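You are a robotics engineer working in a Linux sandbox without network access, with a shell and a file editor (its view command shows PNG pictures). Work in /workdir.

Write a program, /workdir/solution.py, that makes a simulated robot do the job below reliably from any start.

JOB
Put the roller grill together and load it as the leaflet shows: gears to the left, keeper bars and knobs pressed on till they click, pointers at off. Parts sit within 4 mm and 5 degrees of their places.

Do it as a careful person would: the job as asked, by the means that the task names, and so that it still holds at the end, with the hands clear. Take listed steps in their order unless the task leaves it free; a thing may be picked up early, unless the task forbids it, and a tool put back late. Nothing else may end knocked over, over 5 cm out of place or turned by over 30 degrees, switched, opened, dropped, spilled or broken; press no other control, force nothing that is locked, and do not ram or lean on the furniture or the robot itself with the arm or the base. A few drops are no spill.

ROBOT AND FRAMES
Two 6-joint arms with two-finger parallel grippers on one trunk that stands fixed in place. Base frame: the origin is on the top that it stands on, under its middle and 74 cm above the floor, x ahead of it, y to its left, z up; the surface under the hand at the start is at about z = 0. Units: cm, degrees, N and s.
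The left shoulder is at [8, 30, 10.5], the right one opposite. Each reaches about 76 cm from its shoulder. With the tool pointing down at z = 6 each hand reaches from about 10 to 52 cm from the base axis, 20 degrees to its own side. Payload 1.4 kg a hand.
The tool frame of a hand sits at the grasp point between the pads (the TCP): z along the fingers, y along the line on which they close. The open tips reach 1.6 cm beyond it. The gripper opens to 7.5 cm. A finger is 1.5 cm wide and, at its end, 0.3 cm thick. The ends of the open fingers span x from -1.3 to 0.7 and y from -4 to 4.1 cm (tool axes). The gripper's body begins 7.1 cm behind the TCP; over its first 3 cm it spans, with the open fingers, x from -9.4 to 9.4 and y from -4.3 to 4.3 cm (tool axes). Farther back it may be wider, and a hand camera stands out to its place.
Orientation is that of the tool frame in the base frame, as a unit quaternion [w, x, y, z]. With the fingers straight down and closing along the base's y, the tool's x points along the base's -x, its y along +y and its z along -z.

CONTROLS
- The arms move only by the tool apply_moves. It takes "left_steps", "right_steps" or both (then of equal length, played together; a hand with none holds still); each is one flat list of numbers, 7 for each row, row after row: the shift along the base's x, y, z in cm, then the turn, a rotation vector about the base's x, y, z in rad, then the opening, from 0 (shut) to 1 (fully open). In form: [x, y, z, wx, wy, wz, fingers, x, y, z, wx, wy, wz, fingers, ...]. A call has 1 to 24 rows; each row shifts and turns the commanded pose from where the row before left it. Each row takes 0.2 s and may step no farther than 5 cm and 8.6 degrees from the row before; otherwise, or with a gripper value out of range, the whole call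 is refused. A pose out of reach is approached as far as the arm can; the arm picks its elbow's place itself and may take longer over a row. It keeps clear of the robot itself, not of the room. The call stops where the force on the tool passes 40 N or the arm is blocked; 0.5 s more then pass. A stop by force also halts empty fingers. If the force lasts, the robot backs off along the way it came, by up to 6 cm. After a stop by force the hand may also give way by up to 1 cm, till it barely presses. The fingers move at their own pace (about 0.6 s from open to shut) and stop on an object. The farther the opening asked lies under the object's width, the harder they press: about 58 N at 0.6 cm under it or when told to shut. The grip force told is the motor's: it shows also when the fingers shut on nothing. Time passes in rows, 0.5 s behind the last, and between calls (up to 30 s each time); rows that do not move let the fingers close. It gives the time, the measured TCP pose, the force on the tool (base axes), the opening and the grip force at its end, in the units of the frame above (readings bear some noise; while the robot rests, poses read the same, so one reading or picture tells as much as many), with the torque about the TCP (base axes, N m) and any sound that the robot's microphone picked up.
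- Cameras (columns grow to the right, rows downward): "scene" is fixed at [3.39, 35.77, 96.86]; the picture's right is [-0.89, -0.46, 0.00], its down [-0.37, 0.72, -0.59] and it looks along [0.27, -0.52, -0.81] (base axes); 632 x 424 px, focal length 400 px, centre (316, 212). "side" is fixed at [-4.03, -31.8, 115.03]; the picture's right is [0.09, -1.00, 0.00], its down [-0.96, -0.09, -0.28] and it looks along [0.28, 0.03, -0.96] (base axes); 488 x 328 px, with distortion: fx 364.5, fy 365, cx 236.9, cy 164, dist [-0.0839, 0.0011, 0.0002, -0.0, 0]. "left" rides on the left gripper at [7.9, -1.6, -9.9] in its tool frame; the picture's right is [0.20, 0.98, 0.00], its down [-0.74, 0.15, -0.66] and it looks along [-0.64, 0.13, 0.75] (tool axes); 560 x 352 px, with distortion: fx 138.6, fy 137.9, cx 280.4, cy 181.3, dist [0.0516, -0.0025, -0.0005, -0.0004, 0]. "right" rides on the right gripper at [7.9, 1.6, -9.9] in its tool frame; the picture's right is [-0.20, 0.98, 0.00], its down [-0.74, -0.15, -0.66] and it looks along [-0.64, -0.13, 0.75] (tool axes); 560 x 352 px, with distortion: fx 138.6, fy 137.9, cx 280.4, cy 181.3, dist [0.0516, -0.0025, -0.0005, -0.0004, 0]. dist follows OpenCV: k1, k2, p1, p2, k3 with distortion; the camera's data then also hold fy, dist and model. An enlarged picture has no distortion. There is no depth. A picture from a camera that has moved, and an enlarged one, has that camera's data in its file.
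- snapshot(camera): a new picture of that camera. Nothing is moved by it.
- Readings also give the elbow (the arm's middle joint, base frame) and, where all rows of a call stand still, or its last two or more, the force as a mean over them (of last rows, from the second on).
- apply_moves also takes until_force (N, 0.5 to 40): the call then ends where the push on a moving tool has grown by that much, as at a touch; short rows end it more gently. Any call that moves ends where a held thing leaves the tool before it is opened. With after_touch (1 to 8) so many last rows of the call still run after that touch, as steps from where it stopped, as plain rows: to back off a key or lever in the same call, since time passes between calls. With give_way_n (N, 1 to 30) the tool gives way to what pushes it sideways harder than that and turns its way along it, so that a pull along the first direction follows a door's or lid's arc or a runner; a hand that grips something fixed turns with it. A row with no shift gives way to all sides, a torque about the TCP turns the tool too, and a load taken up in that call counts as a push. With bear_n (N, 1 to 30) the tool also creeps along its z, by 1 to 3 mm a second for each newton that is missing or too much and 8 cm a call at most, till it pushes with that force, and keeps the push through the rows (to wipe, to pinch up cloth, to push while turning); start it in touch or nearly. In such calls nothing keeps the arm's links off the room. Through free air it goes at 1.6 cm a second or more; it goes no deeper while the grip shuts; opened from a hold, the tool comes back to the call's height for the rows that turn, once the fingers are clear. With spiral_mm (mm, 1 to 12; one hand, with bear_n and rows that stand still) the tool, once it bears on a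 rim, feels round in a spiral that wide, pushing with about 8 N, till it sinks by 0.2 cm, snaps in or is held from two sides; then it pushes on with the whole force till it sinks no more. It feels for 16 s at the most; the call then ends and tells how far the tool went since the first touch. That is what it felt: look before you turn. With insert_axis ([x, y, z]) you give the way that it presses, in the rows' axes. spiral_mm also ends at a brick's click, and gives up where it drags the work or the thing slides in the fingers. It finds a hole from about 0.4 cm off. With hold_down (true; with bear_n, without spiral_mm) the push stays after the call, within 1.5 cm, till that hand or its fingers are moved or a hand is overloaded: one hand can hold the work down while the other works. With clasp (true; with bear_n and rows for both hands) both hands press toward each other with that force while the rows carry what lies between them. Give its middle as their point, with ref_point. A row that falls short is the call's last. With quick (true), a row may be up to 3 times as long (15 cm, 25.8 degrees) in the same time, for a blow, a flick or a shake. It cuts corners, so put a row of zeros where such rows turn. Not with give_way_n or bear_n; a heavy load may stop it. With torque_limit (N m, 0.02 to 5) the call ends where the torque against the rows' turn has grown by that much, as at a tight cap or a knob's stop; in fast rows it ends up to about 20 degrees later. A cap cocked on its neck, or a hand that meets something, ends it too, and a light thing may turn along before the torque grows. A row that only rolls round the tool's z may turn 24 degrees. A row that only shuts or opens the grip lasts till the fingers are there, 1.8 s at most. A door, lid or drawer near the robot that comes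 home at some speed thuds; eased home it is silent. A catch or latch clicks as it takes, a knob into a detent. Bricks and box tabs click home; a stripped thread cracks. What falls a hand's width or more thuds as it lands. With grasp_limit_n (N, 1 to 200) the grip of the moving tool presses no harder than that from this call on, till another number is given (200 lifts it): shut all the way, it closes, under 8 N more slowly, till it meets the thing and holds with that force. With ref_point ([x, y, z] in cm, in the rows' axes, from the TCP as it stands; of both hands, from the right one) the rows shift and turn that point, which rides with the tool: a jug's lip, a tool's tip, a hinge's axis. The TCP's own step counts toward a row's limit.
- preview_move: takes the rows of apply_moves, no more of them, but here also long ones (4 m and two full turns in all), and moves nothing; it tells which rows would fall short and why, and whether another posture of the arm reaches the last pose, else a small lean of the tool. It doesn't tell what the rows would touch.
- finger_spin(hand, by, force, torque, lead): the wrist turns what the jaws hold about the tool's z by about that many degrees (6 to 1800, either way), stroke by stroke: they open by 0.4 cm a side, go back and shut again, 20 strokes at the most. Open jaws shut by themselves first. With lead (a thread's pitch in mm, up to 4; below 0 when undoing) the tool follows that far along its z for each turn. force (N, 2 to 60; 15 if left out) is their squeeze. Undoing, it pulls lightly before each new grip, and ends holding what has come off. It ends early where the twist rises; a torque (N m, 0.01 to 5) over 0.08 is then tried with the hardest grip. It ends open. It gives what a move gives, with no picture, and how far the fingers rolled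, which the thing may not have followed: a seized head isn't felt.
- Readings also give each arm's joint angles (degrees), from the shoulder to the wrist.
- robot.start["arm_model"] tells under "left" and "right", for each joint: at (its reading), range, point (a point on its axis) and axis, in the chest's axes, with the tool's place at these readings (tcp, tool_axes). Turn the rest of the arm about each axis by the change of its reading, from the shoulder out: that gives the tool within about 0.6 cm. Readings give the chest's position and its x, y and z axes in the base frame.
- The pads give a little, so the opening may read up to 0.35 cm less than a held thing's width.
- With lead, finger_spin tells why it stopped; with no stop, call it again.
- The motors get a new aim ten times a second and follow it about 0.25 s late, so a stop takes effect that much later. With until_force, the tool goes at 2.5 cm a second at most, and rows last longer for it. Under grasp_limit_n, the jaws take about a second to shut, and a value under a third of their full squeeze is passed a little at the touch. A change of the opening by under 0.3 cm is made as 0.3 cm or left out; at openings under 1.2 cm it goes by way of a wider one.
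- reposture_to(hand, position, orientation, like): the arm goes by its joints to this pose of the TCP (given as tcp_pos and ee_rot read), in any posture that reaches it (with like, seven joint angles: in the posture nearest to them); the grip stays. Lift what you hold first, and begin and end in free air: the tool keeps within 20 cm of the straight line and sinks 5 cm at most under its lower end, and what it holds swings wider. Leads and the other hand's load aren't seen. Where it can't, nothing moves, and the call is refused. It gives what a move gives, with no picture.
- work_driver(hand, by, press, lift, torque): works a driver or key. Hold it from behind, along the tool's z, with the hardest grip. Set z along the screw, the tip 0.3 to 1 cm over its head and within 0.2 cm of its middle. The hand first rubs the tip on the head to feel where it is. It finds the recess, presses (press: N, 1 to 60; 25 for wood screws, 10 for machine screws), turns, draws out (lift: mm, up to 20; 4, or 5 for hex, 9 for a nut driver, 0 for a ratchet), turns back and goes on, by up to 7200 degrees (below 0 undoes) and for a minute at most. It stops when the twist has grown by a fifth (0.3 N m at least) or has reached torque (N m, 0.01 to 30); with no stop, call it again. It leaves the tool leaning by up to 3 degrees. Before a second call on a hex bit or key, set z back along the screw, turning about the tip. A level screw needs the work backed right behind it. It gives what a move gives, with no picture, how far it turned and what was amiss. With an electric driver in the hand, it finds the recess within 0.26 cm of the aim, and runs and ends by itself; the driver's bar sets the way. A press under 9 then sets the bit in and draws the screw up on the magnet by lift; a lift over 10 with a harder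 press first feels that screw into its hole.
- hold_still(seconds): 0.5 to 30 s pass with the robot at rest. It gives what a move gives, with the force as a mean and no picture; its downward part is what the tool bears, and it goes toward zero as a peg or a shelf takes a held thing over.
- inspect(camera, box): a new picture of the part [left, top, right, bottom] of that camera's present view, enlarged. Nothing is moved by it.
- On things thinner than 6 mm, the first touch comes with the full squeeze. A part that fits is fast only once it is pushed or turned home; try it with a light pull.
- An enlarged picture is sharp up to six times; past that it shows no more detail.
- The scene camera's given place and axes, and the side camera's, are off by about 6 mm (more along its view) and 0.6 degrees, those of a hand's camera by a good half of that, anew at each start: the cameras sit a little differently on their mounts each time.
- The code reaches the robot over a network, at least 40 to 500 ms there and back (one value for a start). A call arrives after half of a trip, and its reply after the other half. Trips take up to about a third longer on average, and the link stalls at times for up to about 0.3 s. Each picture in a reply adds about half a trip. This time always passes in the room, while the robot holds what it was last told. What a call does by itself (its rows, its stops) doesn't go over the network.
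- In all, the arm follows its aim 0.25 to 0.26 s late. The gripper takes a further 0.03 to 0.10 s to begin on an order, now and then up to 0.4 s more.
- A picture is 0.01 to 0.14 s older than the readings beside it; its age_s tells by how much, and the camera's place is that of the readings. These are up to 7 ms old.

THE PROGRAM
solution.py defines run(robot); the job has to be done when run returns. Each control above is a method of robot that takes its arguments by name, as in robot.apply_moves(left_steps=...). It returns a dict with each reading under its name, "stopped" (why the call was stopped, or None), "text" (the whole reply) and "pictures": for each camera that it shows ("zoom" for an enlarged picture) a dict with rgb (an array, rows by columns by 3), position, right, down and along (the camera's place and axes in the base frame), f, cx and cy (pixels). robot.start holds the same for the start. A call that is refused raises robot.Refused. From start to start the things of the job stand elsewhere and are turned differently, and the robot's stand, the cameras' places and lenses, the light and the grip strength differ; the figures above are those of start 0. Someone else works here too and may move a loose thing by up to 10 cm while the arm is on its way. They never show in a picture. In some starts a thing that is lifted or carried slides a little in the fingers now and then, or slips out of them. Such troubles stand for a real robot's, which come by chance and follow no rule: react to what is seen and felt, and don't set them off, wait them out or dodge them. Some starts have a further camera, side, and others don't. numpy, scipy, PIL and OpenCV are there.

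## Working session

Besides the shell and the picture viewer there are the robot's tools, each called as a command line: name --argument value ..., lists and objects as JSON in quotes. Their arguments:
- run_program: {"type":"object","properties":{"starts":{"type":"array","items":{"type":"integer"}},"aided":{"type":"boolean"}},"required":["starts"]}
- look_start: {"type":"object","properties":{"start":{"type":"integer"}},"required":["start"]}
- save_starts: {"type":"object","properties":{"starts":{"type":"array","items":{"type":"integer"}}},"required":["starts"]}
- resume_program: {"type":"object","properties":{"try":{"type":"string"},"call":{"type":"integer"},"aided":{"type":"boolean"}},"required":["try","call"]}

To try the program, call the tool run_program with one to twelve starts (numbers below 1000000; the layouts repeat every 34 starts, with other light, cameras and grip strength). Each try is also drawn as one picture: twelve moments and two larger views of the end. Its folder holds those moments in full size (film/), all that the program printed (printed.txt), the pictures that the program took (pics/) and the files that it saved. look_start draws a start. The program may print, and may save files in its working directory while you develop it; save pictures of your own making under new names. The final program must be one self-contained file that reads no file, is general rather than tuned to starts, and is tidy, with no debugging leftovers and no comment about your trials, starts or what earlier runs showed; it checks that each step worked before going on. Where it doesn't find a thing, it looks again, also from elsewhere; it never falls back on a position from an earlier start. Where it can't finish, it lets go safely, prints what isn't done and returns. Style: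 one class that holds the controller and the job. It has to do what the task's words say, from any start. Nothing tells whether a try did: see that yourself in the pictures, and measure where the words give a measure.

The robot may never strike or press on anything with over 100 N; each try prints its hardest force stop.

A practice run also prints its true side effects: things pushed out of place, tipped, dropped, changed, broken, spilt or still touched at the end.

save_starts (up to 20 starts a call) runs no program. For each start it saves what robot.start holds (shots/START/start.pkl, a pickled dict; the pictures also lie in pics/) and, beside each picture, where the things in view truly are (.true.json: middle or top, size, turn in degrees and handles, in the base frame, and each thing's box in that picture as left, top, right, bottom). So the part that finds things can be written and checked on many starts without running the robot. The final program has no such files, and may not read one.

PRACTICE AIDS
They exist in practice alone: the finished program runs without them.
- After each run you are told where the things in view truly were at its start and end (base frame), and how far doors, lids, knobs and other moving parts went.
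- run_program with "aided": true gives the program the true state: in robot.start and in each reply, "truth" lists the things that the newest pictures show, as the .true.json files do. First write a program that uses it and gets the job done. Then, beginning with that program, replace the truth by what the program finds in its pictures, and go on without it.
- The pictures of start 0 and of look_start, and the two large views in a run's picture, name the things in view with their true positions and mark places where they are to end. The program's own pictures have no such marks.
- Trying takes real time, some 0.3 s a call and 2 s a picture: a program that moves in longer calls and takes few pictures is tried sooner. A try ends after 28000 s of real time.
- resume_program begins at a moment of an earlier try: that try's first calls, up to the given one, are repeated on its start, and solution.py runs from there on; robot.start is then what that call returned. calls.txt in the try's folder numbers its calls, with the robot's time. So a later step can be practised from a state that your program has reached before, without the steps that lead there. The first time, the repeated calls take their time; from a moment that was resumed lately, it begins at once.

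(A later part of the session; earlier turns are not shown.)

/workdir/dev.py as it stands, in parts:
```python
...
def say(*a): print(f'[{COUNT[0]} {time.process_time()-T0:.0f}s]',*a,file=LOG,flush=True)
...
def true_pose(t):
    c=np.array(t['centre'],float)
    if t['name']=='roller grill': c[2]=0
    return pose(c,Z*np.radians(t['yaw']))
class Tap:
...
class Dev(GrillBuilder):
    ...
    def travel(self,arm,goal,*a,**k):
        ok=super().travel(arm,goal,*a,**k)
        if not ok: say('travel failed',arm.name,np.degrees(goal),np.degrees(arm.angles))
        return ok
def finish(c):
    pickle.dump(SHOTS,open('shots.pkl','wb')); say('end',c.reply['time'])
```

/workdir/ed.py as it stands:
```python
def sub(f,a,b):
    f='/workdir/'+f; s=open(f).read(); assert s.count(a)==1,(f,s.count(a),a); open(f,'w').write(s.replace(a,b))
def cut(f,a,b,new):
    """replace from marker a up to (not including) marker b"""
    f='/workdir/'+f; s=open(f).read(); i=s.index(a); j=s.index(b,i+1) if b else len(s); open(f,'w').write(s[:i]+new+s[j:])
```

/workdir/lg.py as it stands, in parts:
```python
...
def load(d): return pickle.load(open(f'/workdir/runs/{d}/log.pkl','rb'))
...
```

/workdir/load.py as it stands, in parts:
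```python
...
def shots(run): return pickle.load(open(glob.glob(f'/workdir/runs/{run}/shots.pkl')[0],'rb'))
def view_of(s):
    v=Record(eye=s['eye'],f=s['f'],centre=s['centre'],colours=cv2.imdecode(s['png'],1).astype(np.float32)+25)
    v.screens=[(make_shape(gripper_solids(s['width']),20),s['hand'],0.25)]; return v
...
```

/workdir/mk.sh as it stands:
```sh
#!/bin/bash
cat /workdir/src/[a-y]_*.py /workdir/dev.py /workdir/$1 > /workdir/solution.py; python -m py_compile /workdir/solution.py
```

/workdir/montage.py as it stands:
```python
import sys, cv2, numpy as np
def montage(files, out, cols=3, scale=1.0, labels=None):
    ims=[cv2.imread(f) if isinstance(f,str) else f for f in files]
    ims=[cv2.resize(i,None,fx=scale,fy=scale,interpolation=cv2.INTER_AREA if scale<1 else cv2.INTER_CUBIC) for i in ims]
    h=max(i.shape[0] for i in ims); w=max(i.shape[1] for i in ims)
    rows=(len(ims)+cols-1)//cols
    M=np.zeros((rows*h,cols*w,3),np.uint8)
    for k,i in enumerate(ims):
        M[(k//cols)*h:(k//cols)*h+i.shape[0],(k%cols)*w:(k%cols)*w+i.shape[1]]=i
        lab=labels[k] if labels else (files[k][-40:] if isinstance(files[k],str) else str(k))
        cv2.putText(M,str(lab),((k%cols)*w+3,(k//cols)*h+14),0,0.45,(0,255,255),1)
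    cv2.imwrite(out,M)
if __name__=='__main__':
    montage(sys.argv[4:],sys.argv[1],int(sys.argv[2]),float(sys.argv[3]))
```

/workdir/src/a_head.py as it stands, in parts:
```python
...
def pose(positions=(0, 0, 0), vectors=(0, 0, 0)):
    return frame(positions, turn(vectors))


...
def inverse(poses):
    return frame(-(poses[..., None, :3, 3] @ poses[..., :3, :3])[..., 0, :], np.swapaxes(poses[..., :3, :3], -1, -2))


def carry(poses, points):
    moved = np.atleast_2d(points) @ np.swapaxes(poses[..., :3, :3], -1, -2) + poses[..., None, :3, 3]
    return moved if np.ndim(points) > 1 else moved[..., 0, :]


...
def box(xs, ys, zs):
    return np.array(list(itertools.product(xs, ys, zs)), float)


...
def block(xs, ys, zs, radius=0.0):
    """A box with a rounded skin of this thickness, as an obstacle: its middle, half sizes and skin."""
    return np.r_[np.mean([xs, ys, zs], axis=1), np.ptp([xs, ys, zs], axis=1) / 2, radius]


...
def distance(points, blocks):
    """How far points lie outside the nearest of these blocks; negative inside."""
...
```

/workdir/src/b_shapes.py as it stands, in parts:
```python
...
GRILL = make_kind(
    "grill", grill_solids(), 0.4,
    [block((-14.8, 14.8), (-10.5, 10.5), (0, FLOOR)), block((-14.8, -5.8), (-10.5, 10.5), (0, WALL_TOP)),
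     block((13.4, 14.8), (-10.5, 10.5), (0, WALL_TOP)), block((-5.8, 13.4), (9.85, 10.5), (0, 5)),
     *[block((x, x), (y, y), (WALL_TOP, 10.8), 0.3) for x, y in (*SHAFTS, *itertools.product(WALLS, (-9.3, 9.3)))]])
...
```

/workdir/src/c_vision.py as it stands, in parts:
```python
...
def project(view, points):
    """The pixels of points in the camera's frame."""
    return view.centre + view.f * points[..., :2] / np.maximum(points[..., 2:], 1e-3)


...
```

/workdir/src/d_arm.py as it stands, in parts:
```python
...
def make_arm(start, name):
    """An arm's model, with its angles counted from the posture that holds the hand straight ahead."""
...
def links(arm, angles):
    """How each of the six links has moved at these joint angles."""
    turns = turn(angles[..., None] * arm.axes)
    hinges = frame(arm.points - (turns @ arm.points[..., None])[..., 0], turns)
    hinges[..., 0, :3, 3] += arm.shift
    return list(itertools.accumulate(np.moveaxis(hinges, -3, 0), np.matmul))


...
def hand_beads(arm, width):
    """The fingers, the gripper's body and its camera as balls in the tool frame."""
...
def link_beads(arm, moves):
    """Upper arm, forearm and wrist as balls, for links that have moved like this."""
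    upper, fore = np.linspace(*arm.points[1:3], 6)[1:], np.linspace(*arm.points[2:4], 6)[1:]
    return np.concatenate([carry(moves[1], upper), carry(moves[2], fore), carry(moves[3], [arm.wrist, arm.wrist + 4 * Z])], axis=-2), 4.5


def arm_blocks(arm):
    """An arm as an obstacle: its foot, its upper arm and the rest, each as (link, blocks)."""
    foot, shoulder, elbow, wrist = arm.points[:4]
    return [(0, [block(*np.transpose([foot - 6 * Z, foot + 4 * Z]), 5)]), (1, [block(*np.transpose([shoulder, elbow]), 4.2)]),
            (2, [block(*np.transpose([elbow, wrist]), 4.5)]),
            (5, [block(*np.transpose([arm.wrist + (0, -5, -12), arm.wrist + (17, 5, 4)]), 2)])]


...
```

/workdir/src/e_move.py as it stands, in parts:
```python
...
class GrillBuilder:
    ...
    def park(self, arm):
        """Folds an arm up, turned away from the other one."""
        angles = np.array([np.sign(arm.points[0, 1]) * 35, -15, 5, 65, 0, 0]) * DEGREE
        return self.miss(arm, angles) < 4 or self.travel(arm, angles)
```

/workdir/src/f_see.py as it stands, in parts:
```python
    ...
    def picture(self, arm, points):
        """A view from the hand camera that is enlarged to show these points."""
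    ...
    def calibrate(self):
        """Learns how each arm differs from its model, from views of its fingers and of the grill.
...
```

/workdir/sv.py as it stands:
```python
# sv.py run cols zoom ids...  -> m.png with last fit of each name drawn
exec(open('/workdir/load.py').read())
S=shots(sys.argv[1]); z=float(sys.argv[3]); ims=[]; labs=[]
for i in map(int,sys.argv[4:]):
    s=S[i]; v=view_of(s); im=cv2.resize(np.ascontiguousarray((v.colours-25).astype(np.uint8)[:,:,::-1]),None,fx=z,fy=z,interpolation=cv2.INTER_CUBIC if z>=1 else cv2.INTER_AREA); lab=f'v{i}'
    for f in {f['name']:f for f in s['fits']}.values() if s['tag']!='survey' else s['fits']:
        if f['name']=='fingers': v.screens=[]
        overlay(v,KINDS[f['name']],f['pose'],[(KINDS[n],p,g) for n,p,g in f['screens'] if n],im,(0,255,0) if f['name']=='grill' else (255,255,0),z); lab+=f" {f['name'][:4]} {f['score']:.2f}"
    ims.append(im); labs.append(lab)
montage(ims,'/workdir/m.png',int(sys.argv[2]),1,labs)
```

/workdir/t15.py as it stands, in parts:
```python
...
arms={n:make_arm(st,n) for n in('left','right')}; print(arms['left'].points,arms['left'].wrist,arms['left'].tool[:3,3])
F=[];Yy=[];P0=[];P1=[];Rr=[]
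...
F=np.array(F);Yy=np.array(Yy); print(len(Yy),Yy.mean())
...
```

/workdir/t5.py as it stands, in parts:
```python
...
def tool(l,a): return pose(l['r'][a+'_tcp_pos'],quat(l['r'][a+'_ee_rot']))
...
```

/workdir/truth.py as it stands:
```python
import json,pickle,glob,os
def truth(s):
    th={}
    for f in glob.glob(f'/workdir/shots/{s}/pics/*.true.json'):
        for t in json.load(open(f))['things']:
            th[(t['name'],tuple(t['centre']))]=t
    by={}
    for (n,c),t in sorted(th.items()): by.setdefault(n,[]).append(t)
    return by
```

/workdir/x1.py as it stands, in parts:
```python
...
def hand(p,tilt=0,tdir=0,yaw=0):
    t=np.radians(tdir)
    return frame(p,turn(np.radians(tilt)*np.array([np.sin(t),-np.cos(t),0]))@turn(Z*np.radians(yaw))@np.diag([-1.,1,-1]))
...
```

```bash
cd /workdir
python - <<'E'
from ed import *
sub('src/d_arm.py','foot + 4 * Z]), 5)]), (1, [block(*np.transpose([shoulder, elbow]), 4.2)]),','foot + 4 * Z]), 5.9)]), (1, [block(*np.transpose([shoulder, elbow]), 4.9)]),')
E
./mk.sh x3.py; python mock.py 9 5 3
```

```text
9 dr: R1 | ro: L1 L1 L1 L1 R6 | ke: R1 R0 | kn: L1 L2 | br: R1 R1 R2 R2 10s
5 dr: R1 | ro: R2 L3 L2 L1 L1 | ke: R1 R0 | kn: L2 L4 | br: R1 R1 R1 R5 10s
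3 dr: R2 | ro: R0 R1 R1 R2 L3 | ke: R0 R0 | kn: L2 L2 | br: R1 R2 R3 R4 10s
```

run_program --starts '[9,5]' --aided true

```text
start 9: the program ran to its end; ended at 408 s after 237 calls; force stops 0; side effects: none; picture: runs/018_start9/film.png
truly, at the start (base frame, cm): roller grill middle [34.6, -3.8, 5.6], turned -98.0 degrees; drip pan middle [29.7, -32.3, 1.2], turned -89.0 degrees; steel roller middle [15.0, 29.6, 1.4], turned -98.0 degrees; steel roller middle [28.2, 25.9, 2.7], turned -94.0 degrees; steel roller middle [33.0, 25.5, 2.7], turned -94.0 degrees; steel roller middle [37.8, 25.2, 2.7], turned -94.0 degrees; steel roller middle [42.5, 24.8, 2.7], turned -94.0 degrees; bratwurst middle [49.4, -28.7, 2.1], turned 9.0 degrees; bratwurst middle [50.6, -55.3, 1.1], turned 165.0 degrees; bratwurst middle [50.7, -37.4, 2.1], turned 9.0 degrees; bratwurst middle [54.9, -48.4, 1.1], turned -153.0 degrees; keeper bar middle [29.5, -46.2, 0.7], turned -84.0 degrees; dial knob middle [54.1, 31.8, 1.0], turned -117.0 degrees; keeper bar middle [8.5, -52.6, 0.7], turned 54.0 degrees; dial knob middle [60.7, 38.3, 1.0], turned -22.0 degrees; roller rest middle [33.0, 25.5, 1.4], turned -94.0 degrees
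truly, at the end (base frame, cm): roller grill middle [34.6, -3.8, 5.6], turned -98.0 degrees; drip pan middle [33.2, -7.1, 2.4], turned -98.0 degrees; steel roller middle [15.0, 29.6, 1.4], turned -98.0 degrees; steel roller middle [37.6, -8.2, 7.8], turned -98.0 degrees; steel roller middle [41.2, -8.6, 7.8], turned -98.0 degrees; steel roller middle [34.0, -7.7, 7.8], turned -98.0 degrees; steel roller middle [30.5, -7.1, 7.8], turned -98.0 degrees; bratwurst middle [49.4, -28.7, 2.1], turned 9.0 degrees; bratwurst middle [50.6, -55.3, 1.1], turned 165.0 degrees; bratwurst middle [50.7, -37.4, 2.1], turned 9.0 degrees; bratwurst middle [54.9, -48.4, 1.1], turned -153.0 degrees; keeper bar middle [29.5, -46.2, 0.7], turned -84.0 degrees; dial knob middle [54.1, 31.8, 1.0], turned -117.0 degrees; keeper bar middle [8.5, -52.6, 0.7], turned 54.0 degrees; dial knob middle [60.7, 38.3, 1.0], turned -22.0 degrees; roller rest middle [33.0, 25.5, 1.4], turned -94.0 degrees

start 5: the program ran to its end; ended at 100 s after 47 calls; force stops 0; side effects: none; picture: runs/018_start5/film.png
truly, at the start (base frame, cm): roller grill middle [39.2, -9.4, 5.6], turned -92.0 degrees; drip pan middle [29.0, -37.4, 1.2], turned -97.0 degrees; steel roller middle [13.3, 15.1, 1.4], turned 101.0 degrees; steel roller middle [29.2, 20.3, 2.7], turned -73.0 degrees; steel roller middle [33.8, 21.6, 2.7], turned -73.0 degrees; steel roller middle [38.4, 23.0, 2.7], turned -73.0 degrees; steel roller middle [43.0, 24.4, 2.7], turned -73.0 degrees; bratwurst middle [51.9, -32.1, 2.1], turned 1.0 degrees; bratwurst middle [52.0, -36.5, 2.1], turned 1.0 degrees; bratwurst middle [52.1, -40.9, 2.1], turned 1.0 degrees; bratwurst middle [65.5, -48.1, 1.1], turned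 -56.0 degrees; keeper bar middle [32.3, -51.5, 0.7], turned -91.0 degrees; dial knob middle [56.3, 20.0, 1.0], turned -71.0 degrees; keeper bar middle [21.3, -59.4, 0.7], turned 66.0 degrees; dial knob middle [62.3, 29.8, 1.0], turned 73.0 degrees; roller rest middle [33.8, 21.6, 1.4], turned -73.0 degrees
truly, at the end (base frame, cm): roller grill middle [39.2, -9.4, 5.6], turned -92.0 degrees; drip pan middle [23.8, -37.0, 1.2], turned -95.0 degrees; steel roller middle [13.3, 15.1, 1.4], turned 101.0 degrees; steel roller middle [29.2, 20.3, 2.7], turned -73.0 degrees; steel roller middle [33.8, 21.6, 2.7], turned -73.0 degrees; steel roller middle [38.4, 23.0, 2.7], turned -73.0 degrees; steel roller middle [43.0, 24.4, 2.7], turned -73.0 degrees; bratwurst middle [51.9, -32.1, 2.1], turned 1.0 degrees; bratwurst middle [52.0, -36.5, 2.1], turned 1.0 degrees; bratwurst middle [52.1, -40.9, 2.1], turned 1.0 degrees; bratwurst middle [65.5, -48.1, 1.1], turned -56.0 degrees; keeper bar middle [32.3, -51.5, 0.7], turned -91.0 degrees; dial knob middle [56.3, 20.0, 1.0], turned -71.0 degrees; keeper bar middle [21.3, -59.4, 0.7], turned 66.0 degrees; dial knob middle [62.3, 29.8, 1.0], turned 73.0 degrees; roller rest middle [33.8, 21.6, 1.4], turned -73.0 degrees
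```

```bash
cd /workdir; tail -12 runs/018_start9/log.txt | cut -c1-150;  tail -12 runs/018_start5/log.txt | cut -c1-150
```

```text
[237 14s] STOP stopped in row 18 (left hand): the arm was blocked (arm near the robot's body); the commanded pose is now the measured one
[237 14s] TEXT left hand out of reach, approached as far as the arm can: row 18 (row 18: the arm would meet the robot's body; short by 0.7 cm and 0.0 
[237 14s] travel failed left [  7.46 -36.86  49.94  79.54 -12.59 106.42] [  2.14 -34.27  46.54  79.35 -11.34 100.36]
[237 14s] Traceback (most recent call last):
  File "solution.py", line 1121, in run
    if not c.install(kind,seat): raise Stuck('mount')
           ~~~~~~~~~^^^^^^^^^^^
  File "solution.py", line 1028, in install
    raise Stuck("pick")
TimeoutError: pick

[237 14s] end 407.4
[45 2s] v17 drip pan 0.84 sh0.83 d [ 0.23 -2.67 -0.22 -0.92 -0.15  1.18] err [ 0.14  0.74 -0.22 -0.93 -0.14 -0.82]
[46 2s]  steer 1 calls miss 0.21/0.4 [ 0.16  0.05  0.17  0.39  0.03 -0.55] F [1.  0.8 1.4]
[47 2s] v18 drip pan 0.49 sh0.88 d [-0.01 -0.9  -0.18  0.33  0.64  0.59] err [ 0.06  1.64 -0.38 -0.59  0.5  -0.24]
[47 2s] Traceback (most recent call last):
  File "solution.py", line 1121, in run
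    if not c.install(kind,seat): raise Stuck('mount')
           ~~~~~~~~~^^^^^^^^^^^
  File "solution.py", line 1028, in install
    raise Stuck("pick")
TimeoutError: pick

[47 2s] end 100.2
```

run_program --starts '[13,1]' --aided true

```text
start 13: the program ran to its end; ended at 380 s after 242 calls; force stops 0; side effects: none; picture: runs/019_start13/film.png
truly, at the start (base frame, cm): roller grill middle [36.7, -10.2, 5.6], turned -90.0 degrees; drip pan middle [32.8, -37.0, 1.2], turned -91.0 degrees; steel roller middle [21.4, 23.7, 2.7], turned -91.0 degrees; steel roller middle [26.2, 23.6, 2.7], turned -91.0 degrees; steel roller middle [31.0, 23.5, 2.7], turned -91.0 degrees; steel roller middle [35.8, 23.5, 2.7], turned -91.0 degrees; steel roller middle [40.6, 23.4, 2.7], turned -91.0 degrees; bratwurst middle [52.5, -33.9, 2.1], turned 0.0 degrees; bratwurst middle [52.5, -38.3, 2.1], turned 0.0 degrees; bratwurst middle [52.5, -42.7, 2.1], turned 0.0 degrees; bratwurst middle [60.1, -57.5, 1.1], turned -16.0 degrees; keeper bar middle [20.8, -49.6, 0.7], turned -92.0 degrees; dial knob middle [63.4, 26.9, 1.0], turned 140.0 degrees; keeper bar middle [18.3, -55.9, 0.7], turned 83.0 degrees; dial knob middle [47.5, 38.4, 1.0], turned -106.0 degrees; roller rest middle [31.0, 23.5, 1.4], turned -91.0 degrees
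truly, at the end (base frame, cm): roller grill middle [36.7, -10.2, 5.6], turned -90.0 degrees; drip pan middle [35.9, -13.9, 2.4], turned -90.0 degrees; steel roller middle [43.8, -14.0, 7.8], turned -90.0 degrees; steel roller middle [40.2, -14.0, 7.8], turned -90.0 degrees; steel roller middle [36.7, -14.0, 7.8], turned -90.0 degrees; steel roller middle [33.0, -14.0, 7.8], turned -90.0 degrees; steel roller middle [40.5, 23.3, 2.7], turned -91.0 degrees; bratwurst middle [52.5, -38.3, 2.1], turned 0.0 degrees; bratwurst middle [52.5, -42.7, 2.1], turned 0.0 degrees; bratwurst middle [60.1, -57.5, 1.1], turned -16.0 degrees; keeper bar middle [20.8, -49.6, 0.7], turned -92.0 degrees; dial knob middle [63.4, 26.9, 1.0], turned 140.0 degrees; keeper bar middle [18.3, -55.9, 0.7], turned 83.0 degrees; dial knob middle [47.5, 38.4, 1.0], turned -106.0 degrees; roller rest middle [30.8, 23.6, 1.4], turned -91.0 degrees; leaflet middle [61.1, -0.2, 13.3], turned -92.0 degrees

start 1: the program ran to its end; ended at 169 s after 99 calls; force stops 0; side effects: none; picture: runs/019_start1/film.png
truly, at the start (base frame, cm): roller grill middle [34.4, 1.0, 5.6], turned -96.0 degrees; drip pan middle [33.0, -26.1, 1.2], turned -87.0 degrees; steel roller middle [22.0, 38.0, 1.4], turned 76.0 degrees; steel roller middle [31.1, 32.4, 2.7], turned -88.0 degrees; steel roller middle [35.9, 32.6, 2.7], turned -88.0 degrees; steel roller middle [40.7, 32.8, 2.7], turned -88.0 degrees; steel roller middle [45.5, 33.0, 2.7], turned -88.0 degrees; bratwurst middle [53.9, -22.4, 2.1], turned -5.0 degrees; bratwurst middle [53.5, -26.8, 2.1], turned -5.0 degrees; bratwurst middle [54.3, -46.6, 1.1], turned 179.0 degrees; bratwurst middle [27.0, -51.9, 1.1], turned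 -22.0 degrees; keeper bar middle [33.6, -39.9, 0.7], turned -93.0 degrees; dial knob middle [55.8, 35.0, 1.0], turned -147.0 degrees; keeper bar middle [32.5, -44.4, 0.7], turned -90.0 degrees; dial knob middle [63.5, 35.8, 1.0], turned 92.0 degrees; roller rest middle [35.9, 32.6, 1.4], turned -88.0 degrees
truly, at the end (base frame, cm): roller grill middle [34.4, 1.0, 5.6], turned -96.0 degrees; drip pan middle [33.3, -2.6, 2.4], turned -97.0 degrees; steel roller middle [22.1, 37.8, 1.4], turned 76.0 degrees; steel roller middle [31.1, 32.4, 2.7], turned -88.0 degrees; steel roller middle [35.9, 32.6, 2.7], turned -88.0 degrees; steel roller middle [40.7, 32.8, 2.7], turned -88.0 degrees; steel roller middle [45.5, 33.0, 2.7], turned -88.0 degrees; bratwurst middle [53.9, -22.4, 2.1], turned -5.0 degrees; bratwurst middle [53.5, -26.8, 2.1], turned -5.0 degrees; bratwurst middle [54.3, -46.6, 1.1], turned 179.0 degrees; bratwurst middle [27.0, -51.9, 1.1], turned -22.0 degrees; keeper bar middle [33.6, -39.9, 0.7], turned -93.0 degrees; dial knob middle [55.8, 35.0, 1.0], turned -147.0 degrees; keeper bar middle [32.5, -44.4, 0.7], turned -90.0 degrees; dial knob middle [63.5, 35.8, 1.0], turned 92.0 degrees; roller rest middle [35.9, 32.6, 1.4], turned -88.0 degrees
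```

```bash
cd /workdir; cat > t16.py <<'E'
exec(open('/workdir/load.py').read())
st=pickle.load(open('shots/9/start.pkl','rb')); arm=make_arm(st,'left')
off=np.radians([-0.29,0.78,-0.65,-1.14,-0.19,1.9])
for q in ([7.46,-36.86,49.94,79.54,-12.59,106.42],[2.14,-34.27,46.54,79.35,-11.34,100.36]):
  for o in (0,1):
    M=links(arm,np.radians(q)-o*off); b=hand_beads(arm,4.3); p=carry(M[5]@arm.tool,b[:,:3])
    g=[distance(carry(inverse(M[l]),p),bl)-b[:,3] for l,bl in arm_blocks(arm)[:2]]
    print(np.array([x[s].min() for x in g for s in(slice(0,48),slice(48,80),slice(80,83),slice(83,84))]),(M[5]@arm.tool)[:3,3],p[80])
E
python t16.py; for n in 13 1; do grep -v steer runs/019_start$n/log.txt | grep -n -m1 -A70 "PICK keeper" | cut -c1-160;  tail -8 runs/019_start$n/log.txt | cut -c1-150; done
```

```text
[1.14 1.21 8.09 5.7  0.19 0.44 7.52 4.92] [17.35 31.96  7.35] [16.99 42.07 15.25]
[ 0.45  0.59  7.49  5.25 -0.47 -0.14  6.95  4.49] [16.47 32.    7.2 ] [15.94 42.07 15.12]
[2.5  2.63 9.22 7.24 1.6  1.9  8.58 6.3 ] [18.41 31.42  8.42] [18.   41.32 16.56]
[1.83 2.03 8.56 6.79 0.96 1.33 8.   5.86] [17.52 31.52  8.28] [16.94 41.38 16.47]
  File "solution.py", line 1121, in run
    if not c.install(kind,seat): raise Stuck('mount')
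           ~~~~~~~~~^^^^^^^^^^^
  File "solution.py", line 1028, in install
    raise Stuck("pick")
TimeoutError: pick

[242 19s] end 380.0
  File "solution.py", line 1121, in run
    if not c.install(kind,seat): raise Stuck('mount')
           ~~~~~~~~~^^^^^^^^^^^
  File "solution.py", line 1028, in install
    raise Stuck("pick")
TimeoutError: pick

[99 7s] end 168.2
```

```bash
cd /workdir; for n in 13 1; do tail -n 24 runs/019_start$n/log.txt | head -17| cut -c1-150; echo; done; python - <<'E'
exec(open('/workdir/load.py').read())
for n in (13,1): print(len(shots(f'019_start{n}')))
E
```

```text
[222 17s]  steer 2 calls miss 0.07/0.12 [ 0.03 -0.01 -0.07 -0.97 -0.25  0.08] F [ 1.3  1.3 -0.2]
[223 17s]  steer 1 calls miss 0.10/0.12 [ 0.03 -0.09 -0.05  0.06 -0.03  0.06] F [ 2.6 -0.6  0. ]
[224 17s]  steer 1 calls miss 0.11/0.12 [-0.05 -0.04  0.23 -0.42 -0.17  0.16] F [-0.1 -0.3 -1. ]
[225 18s] v51 roller 0.69 sh0.30 d [ 0.35  0.05 -0.05  0.08  0.61  0.26] err [ 0.37  0.01  0.01 -0.1   0.43  0.1 ]
[225 18s] v51 grill 0.78 sh0.30 d [-0.12 -0.09  0.14  0.27  0.06  0.19] err [-0.03 -0.03  0.14  0.27  0.06 -0.13]
[225 18s]  seat rel True [ 0.4   0.09  0.09 -0.37  0.37  0.23]
[226 18s]  fingers 3.22 -> 3.2 0.1
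[228 18s] PICK roller right 4.1 [41.57 23.23  2.7 ] 
[231 18s] v52 roller 0.76 sh0.75 d [-0.16 -0.34  0.51 -0.07  0.72  0.07] err [-0.27 -0.24  0.51 -0.07  0.72  0.07]
[233 18s]  steer 2 calls miss 0.62/0.4 [ 0.03  0.23  1.4   1.69  0.52 -0.5 ] F [-2.6 -3.4  9. ]
[234 18s] v53 roller 0.69 sh0.85 d [-0.05 -0.16 -0.12 -0.02  0.07  0.3 ] err [-0.31 -0.4   0.39 -0.02  0.79  0.37]
[236 18s]  steer 2 calls miss 1.53/0.25 [-0.01  0.5   3.57  2.89  1.43 -1.02] F [-0.1  0.6 23.2]
[239 18s]  steer 3 calls miss 2.43/0.15 [ 0.07  0.79  5.67  4.02  2.71 -1.35] F [-5.  -5.3 26. ]
[240 18s]  fingers 0 -> 0.0 37.7
[242 19s] v54 roller 0.45 sh0.96 d [ 0.71 -0.09 -0.56 -1.08 -6.84 -1.97] err [-0.33  0.14  1.67 -5.03 -5.47  1.24]
[242 19s] Traceback (most recent call last):
  File "solution.py", line 1121, in run

[81 5s]  steer 1 calls miss 0.11/0.12 [ 0.04 -0.06 -0.08 -0.69 -1.29  0.  ] F [-0.3  1.2 -0.1]
[83 5s]  steer 2 calls miss 0.14/0.12 [-0.08 -0.01  0.29  0.04  0.46  0.01] F [-0.7 -0.9  2.9]
[84 5s] v23 drip pan 0.81 sh0.50 d [ 0.01  0.02  0.07  0.42 -0.07 -0.08] err [ 0.35 -0.25 -0.04  0.3   0.3   0.94]
[84 5s] v23 grill 0.76 sh0.11 d [-0.08  0.01 -0.19 -0.31  0.13  0.01] err [ 0.23 -0.08 -0.19 -0.31  0.13  0.02]
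[84 5s]  seat rel True [ 0.   -0.01  0.35  0.6   0.17 -0.08]
[85 5s]  fingers 3.5300000000000002 -> 3.55 0.1
[87 6s] PICK roller left 2.1 [22.57 37.96  1.4 ] 
[91 7s] v24 roller 0.77 sh1.00 d [-0.34  0.69  0.13  0.06  0.1   0.07] err [-0.34  0.69  0.13  0.06  0.1   0.07]
[92 7s]  steer 1 calls miss 0.10/0.4 [ 0.07  0.01 -0.02  0.13 -0.13  0.42] F [0.4 0.5 1.1]
[93 7s] v25 roller 0.74 sh1.00 d [ 0.07 -0.04  0.06 -0.23  0.13  0.51] err [-0.27  0.64  0.2  -0.23  0.23  0.58]
[95 7s]  steer 2 calls miss 0.22/0.25 [ 0.18  0.08  0.05 -0.5  -0.78  0.44] F [2.1 0.2 1. ]
[96 7s]  steer 1 calls miss 0.10/0.15 [ 0.05  0.08  0.02  0.26 -0.32  0.03] F [ 0.6 -0.4  1.1]
[97 7s]  fingers 0 -> 2.52 53.8
[98 7s] STOP stopped in row 8 (left hand): the held thing left the tool; the commanded pose is now the measured one
[99 7s] v26 roller 0.42 sh0.59 d [ 0.23 -0.01 -0.01 -0.05  0.4   0.16] err [ 0.09  0.51  3.51 -0.35  1.15  0.75]
[99 7s] Traceback (most recent call last):
  File "solution.py", line 1121, in run

55
27
```

```bash
cd /workdir; python sv.py 019_start13 2 1.2 52 53 54 >/dev/null; python - <<'E'
import cv2,glob,numpy as np
f=sorted(glob.glob('/workdir/runs/019_start13/film/*.png'))[-1]; a=cv2.imread(f); m=cv2.imread('/workdir/m.png'); print(a.shape,m.shape)
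h,w=m.shape[0]//2,m.shape[1]//2; m[h:,w:]=cv2.resize(a,(w,m.shape[0]-h)); cv2.imwrite('/workdir/m.png',m)
exec(open('/workdir/load.py').read())
S=shots('019_start13')
for i in (52,53,54): print(np.degrees(S[i]['angles']),S[i]['hand'][:3,3],S[i]['hand'][:3,2],S[i]['eye'][:3,3])
E
```

```text
(400, 640, 3) (840, 1344, 3)
[ 52.25  51.9  -48.39  44.94  15.33 -34.42] [41.33 19.49 11.08] [ 0.18  0.67 -0.72] [39.1   8.3  12.45]
[ 52.55  52.9  -45.99  43.54  14.33 -34.42] [41.18 19.34  8.76] [ 0.18  0.64 -0.75] [38.9   8.23 10.55]
[ 52.15  52.9  -49.29  45.44  18.33 -34.12] [40.7  19.96 10.63] [ 0.13  0.68 -0.72] [38.85  8.69 11.89]
```

View /workdir/m.png

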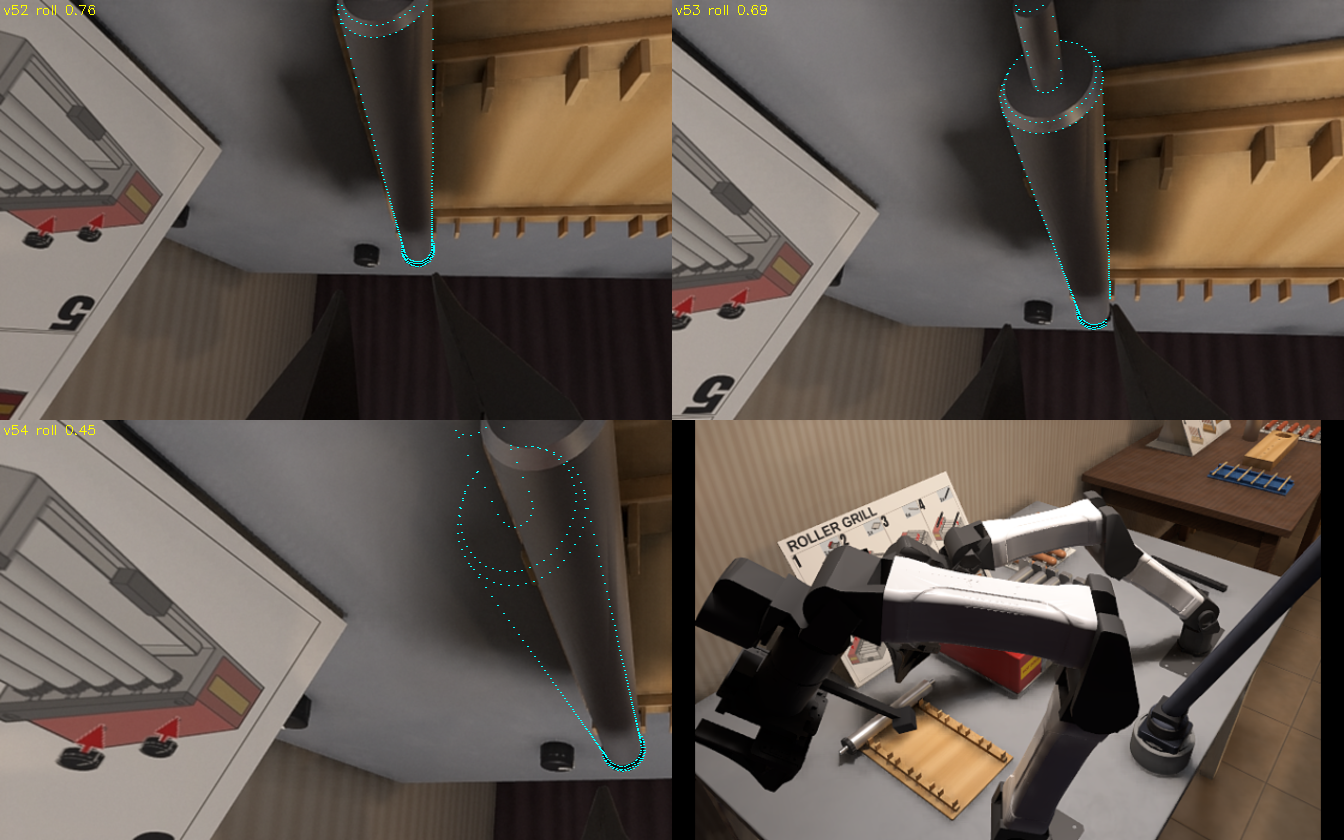

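```bash
cd /workdir; python - <<'E'
exec(open('/workdir/load.py').read())
st=pickle.load(open('shots/13/start.pkl','rb')); arm=make_arm(st,'right'); print(np.degrees(arm.limits), st['arm_model']['right']['range'],arm.signs)
S=shots('019_start13')
for i in (52,53,54):
    print(np.degrees(S[i]['readings']),np.degrees(S[i]['offsets'])); M=links(arm,S[i]['angles']); print(link_beads(arm,M)[0].round(1).tolist())
import glob
for r in glob.glob('runs/01*/shots.pkl'):
    S=pickle.load(open(r,'rb'))
    if S: print(r,np.degrees(max(s['angles'][1] for s in S)).round())
E
grep -n "J2\|range" kin.py | head
```

```text
[[-148.  -88.  -62.  -88.  -88. -118.]
 [ 173.  118.   85.   88.   88.  118.]] [[-148.0, 173.0], [-88.0, 118.0], [0.0, 0.0], [2.0, 175.0], [-88.0, 88.0], [2.0, 178.0], [-118.0, 118.0]] [ 1.  1.  1.  1. -1.  1.]
[ 53.   51.7 -48.4  46.7  15.1 -32.6] [-0.75  0.2   0.01 -1.76  0.23 -1.82]
[[9.8, -25.1, 13.8], [12.3, -21.8, 17.0], [14.9, -18.6, 20.3], [17.4, -15.3, 23.5], [20.0, -12.0, 26.8], [23.0, -8.1, 27.7], [26.0, -4.1, 28.6], [29.1, -0.2, 29.5], [32.1, 3.7, 30.4], [35.1, 7.6, 31.3], [38.2, 11.5, 25.7], [40.0, 13.9, 28.4]]
[ 53.3  52.7 -46.   45.3  14.1 -32.6] [-0.75  0.2   0.01 -1.76  0.23 -1.82]
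[[9.8, -25.1, 13.7], [12.3, -21.7, 16.9], [14.9, -18.4, 20.1], [17.5, -15.0, 23.2], [20.0, -11.7, 26.4], [23.1, -7.7, 27.0], [26.1, -3.7, 27.6], [29.2, 0.2, 28.2], [32.2, 4.2, 28.8], [35.3, 8.2, 29.4], [38.1, 11.9, 23.7], [40.0, 14.4, 26.3]]
[ 52.9  52.7 -49.3  47.2  18.1 -32.3] [-0.75  0.2   0.01 -1.76  0.23 -1.82]
[[9.8, -25.1, 13.7], [12.4, -21.8, 16.9], [15.0, -18.4, 20.1], [17.6, -15.1, 23.2], [20.2, -11.8, 26.4], [23.2, -7.9, 27.3], [26.2, -4.0, 28.2], [29.3, -0.0, 29.1], [32.3, 3.9, 30.0], [35.4, 7.8, 30.9], [38.4, 11.6, 25.3], [40.2, 14.0, 27.9]]
runs/012_start14/shots.pkl -16.0
runs/013_start14/shots.pkl 40.0
runs/019_start1/shots.pkl 20.0
runs/014_start9/shots.pkl 20.0
runs/015_start13/shots.pkl 26.0
runs/018_start5/shots.pkl 25.0
runs/012_start5/shots.pkl -15.0
runs/015_start9/shots.pkl 20.0
runs/015_start1/shots.pkl 11.0
runs/019_start13/shots.pkl 57.0
runs/013_start5/shots.pkl 36.0
runs/018_start9/shots.pkl 44.0
runs/016_start9/shots.pkl 44.0
runs/015_start3/shots.pkl 26.0
14:        s.at=np.radians(m['at'])[IDX]; s.rng=np.radians(m['range'])[IDX]
21:        for i in range(6):
29:        for k in range(it):
54:            ok=[r for r in range(0,85) if (lambda x: x[1]<0.05)(k.ik(np.array([6+r,30,z]),down(0,tilt),k.at))]
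```

```bash
cd /workdir; cat > x6.py <<'E'
class Exp(Dev):
    def spot_grill(self,view):
        return [true_pose(t) for t in self.robot.truth if t['name']=='roller grill'][0]@pose((1,-1,0),Z*0.04)
def run(robot):
    c=Exp(Tap(robot)); out=[]
    try:
        c.grill=Record(kind=GRILL,pose=c.spot_grill(None),seat=None); c.things.append(c.grill)
        c.park(c.arms[0]); c.calibrate(); L,R=c.arms
        c.travel(L,np.radians([-60,-45,20,25,0,0])); say(L.hand[:3,3],(L.hand@L.mount)[:3,3])
        for q in ([50,-15,0,75,0,-100],[50,-15,0,75,0,-40],[50,-15,0,75,0,10],[50,-15,0,75,0,100],[10,-15,0,75,0,0],[10,20,-20,45,0,0]):
            say(c.travel(R,np.radians(q)),R.hand[:3,3])
            v=c.picture(L,carry(R.hand,box((-13,13),(-8,8),(-28,3)))); out.append((v.id,R.hand,R.mount,R.angles,R.width,R.shift))
    except Exception: say(traceback.format_exc())
    finally: pickle.dump(out,open('pv.pkl','wb')); finish(c)
E
./mk.sh x6.py
```

```text
(no output)
```

run_program --starts '[3]' --aided true

```text
start 3: the program ran to its end; ended at 114 s after 54 calls; force stops 0; side effects: none; picture: runs/020_start3/film.png
truly, at the start (base frame, cm): roller grill middle [35.7, -18.5, 5.6], turned -91.0 degrees; drip pan middle [18.7, -46.8, 1.2], turned -90.0 degrees; steel roller middle [17.0, 5.0, 1.4], turned 100.0 degrees; steel roller middle [31.2, 13.4, 2.7], turned -81.0 degrees; steel roller middle [36.0, 14.2, 2.7], turned -81.0 degrees; steel roller middle [40.7, 14.9, 2.7], turned -81.0 degrees; steel roller middle [45.5, 15.7, 2.7], turned -81.0 degrees; bratwurst middle [61.9, -42.3, 1.6], turned -179.0 degrees; bratwurst middle [55.0, -67.4, 1.1], turned -41.0 degrees; bratwurst middle [51.5, -51.0, 2.1], turned -3.0 degrees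; bratwurst middle [51.3, -55.4, 2.1], turned -3.0 degrees; keeper bar middle [32.3, -62.8, 0.7], turned -92.0 degrees; dial knob middle [55.4, 10.3, 1.0], turned -98.0 degrees; keeper bar middle [29.8, -71.9, 0.7], turned -119.0 degrees; dial knob middle [64.7, 13.9, 1.0], turned -76.0 degrees; roller rest middle [36.0, 14.2, 1.4], turned -81.0 degrees
truly, at the end (base frame, cm): roller grill middle [35.7, -18.5, 5.6], turned -91.0 degrees; drip pan middle [18.7, -46.8, 1.2], turned -90.0 degrees; steel roller middle [17.0, 5.0, 1.4], turned 100.0 degrees; steel roller middle [31.2, 13.4, 2.7], turned -81.0 degrees; steel roller middle [36.0, 14.2, 2.7], turned -81.0 degrees; steel roller middle [40.7, 14.9, 2.7], turned -81.0 degrees; steel roller middle [45.5, 15.7, 2.7], turned -81.0 degrees; bratwurst middle [61.9, -42.3, 1.6], turned -179.0 degrees; bratwurst middle [55.0, -67.4, 1.1], turned -41.0 degrees; bratwurst middle [51.5, -51.0, 2.1], turned -3.0 degrees; bratwurst middle [51.3, -55.4, 2.1], turned -3.0 degrees; keeper bar middle [32.3, -62.8, 0.7], turned -92.0 degrees; dial knob middle [55.4, 10.3, 1.0], turned -98.0 degrees; keeper bar middle [29.8, -71.9, 0.7], turned -119.0 degrees; dial knob middle [64.7, 13.9, 1.0], turned -76.0 degrees; leaflet middle [63.5, -15.0, 13.3], turned -89.0 degrees
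```

```bash
cd /workdir; tail -8 runs/020_start3/log.txt|cut -c1-150; cat > t17.py <<'E'
exec(open('/workdir/load.py').read())
S=shots('020_start3'); O=pickle.load(open('runs/020_start3/pv.pkl','rb')); st=pickle.load(open('shots/3/start.pkl','rb')); arm=make_arm(st,'right'); ims=[]
for i,H,Mo,q,w,sh in O:
    v=view_of(S[i]); z=1.4; im=cv2.resize((255*((v.colours-25)/255)**0.55).astype(np.uint8)[:,:,::-1].copy(),None,fx=z,fy=z,interpolation=cv2.INTER_CUBIC); arm.mount=Mo; arm.shift=sh
    b=hand_beads(arm,w); lb,r=link_beads(arm,links(arm,q)); P=np.vstack([carry(H,b[:,:3]),lb]); Rr=np.r_[b[:,3],[r]*len(lb)]
    L=carry(inverse(v.eye),P); U=(project(v,L)+.5)*z; mask=np.zeros(im.shape[:2],np.uint8)
    for u,l,r in zip(U,L,Rr): cv2.circle(mask,tuple(u.round().astype(int)),max(1,int(r*v.f*z/l[2])),255,-1)
    cs,_=cv2.findContours(mask,cv2.RETR_LIST,cv2.CHAIN_APPROX_NONE); cv2.drawContours(im,cs,-1,(0,255,0),1)
    u=(project(v,carry(inverse(v.eye),(H@Mo)[:3,3]))+.5)*z; cv2.circle(im,tuple(u.round().astype(int)),2,(0,0,255),-1)
    ims.append(im)
montage(ims,'m.png',3,1)
E
python t17.py
```

```text
[42 2s] [19.38  6.64 40.85] [13.04 14.22 32.86]
[43 2s] True [ 28.21 -10.13  27.9 ]
[45 2s] True [ 24.76 -11.89  25.59]
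[47 2s] True [ 21.4  -10.06  25.14]
[49 2s] True [21.71 -4.52 28.07]
[51 2s] True [ 30.91 -25.82  25.2 ]
[53 2s] True [ 53.92 -21.68  21.66]
[54 3s] end 113.7
```

View /workdir/m.png

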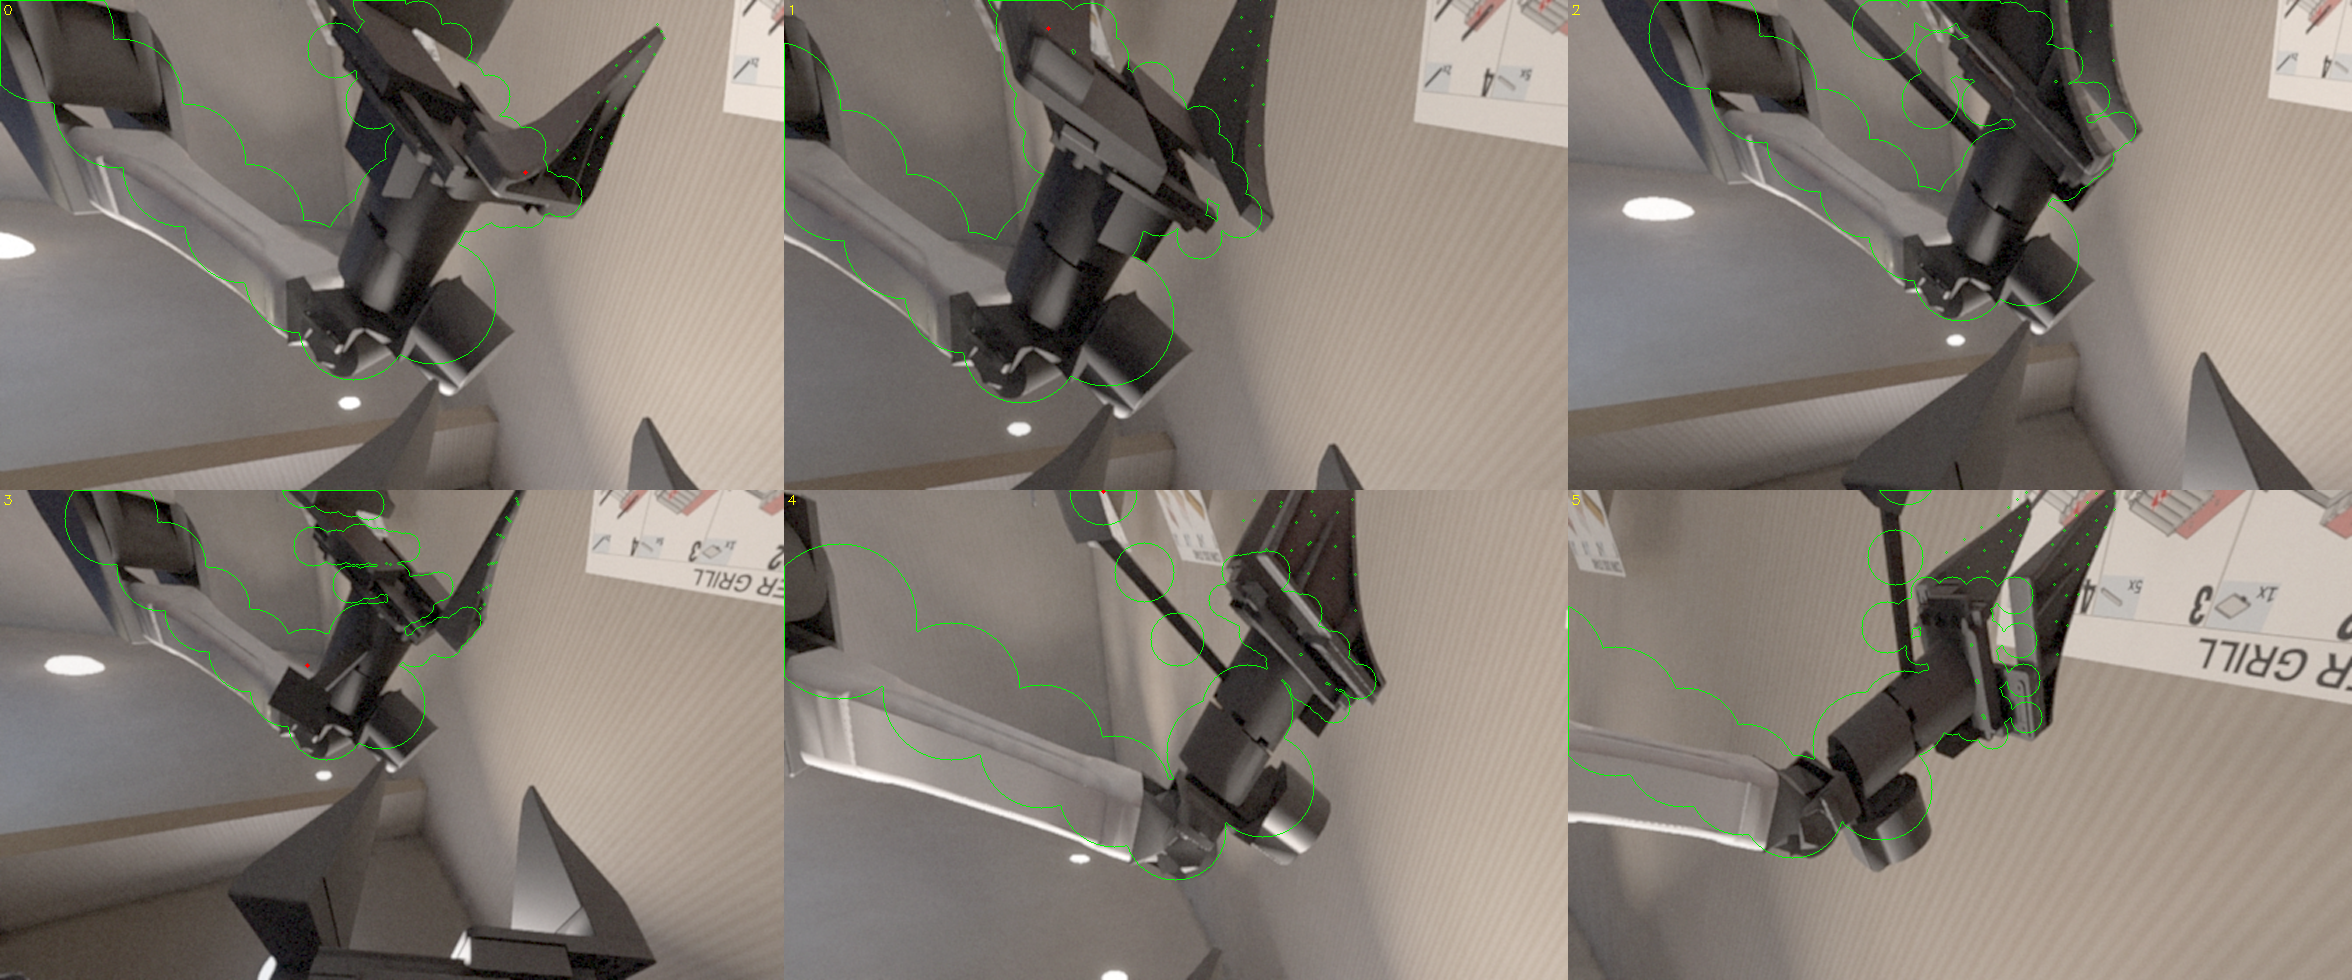

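```bash
cd /workdir; cat >> t15.py <<'E'
print('camera variants')
for back in (0,1,2,3):
    C=[]
    for d in o:
        arm=arms[d['arm']]; M=links(arm,d['q']); p=carry(M[5]@arm.tool@arm.mount,-back*Z)
        C.append([distance(carry(inverse(M[l]),p),bl) for l,bl in arm_blocks(arm)[:2]])
    C=np.array(C); G=np.c_[F[:,[0,1,4,5]],C]
    r=differential_evolution(lambda t:((G<t).any(1)!=Yy).sum()+0.01*np.abs(t).sum(),[(-4,6)]*6,seed=1,tol=0,maxiter=300); print(back,r.x,r.fun)
E
python t15.py | tail -5
```

```text
camera variants
0 [-0.8   0.5  -0.27 -0.16  2.13  0.57] 10.044197298786868
1 [-0.8   0.5  -0.27 -0.16  1.98  0.38] 9.040782990164269
2 [-0.8   0.5  -0.27 -0.16  2.15 -0.01] 9.038837284869908
3 [-0.8   0.5  -0.27 -0.16  2.82  0.  ] 11.045438223947183
```

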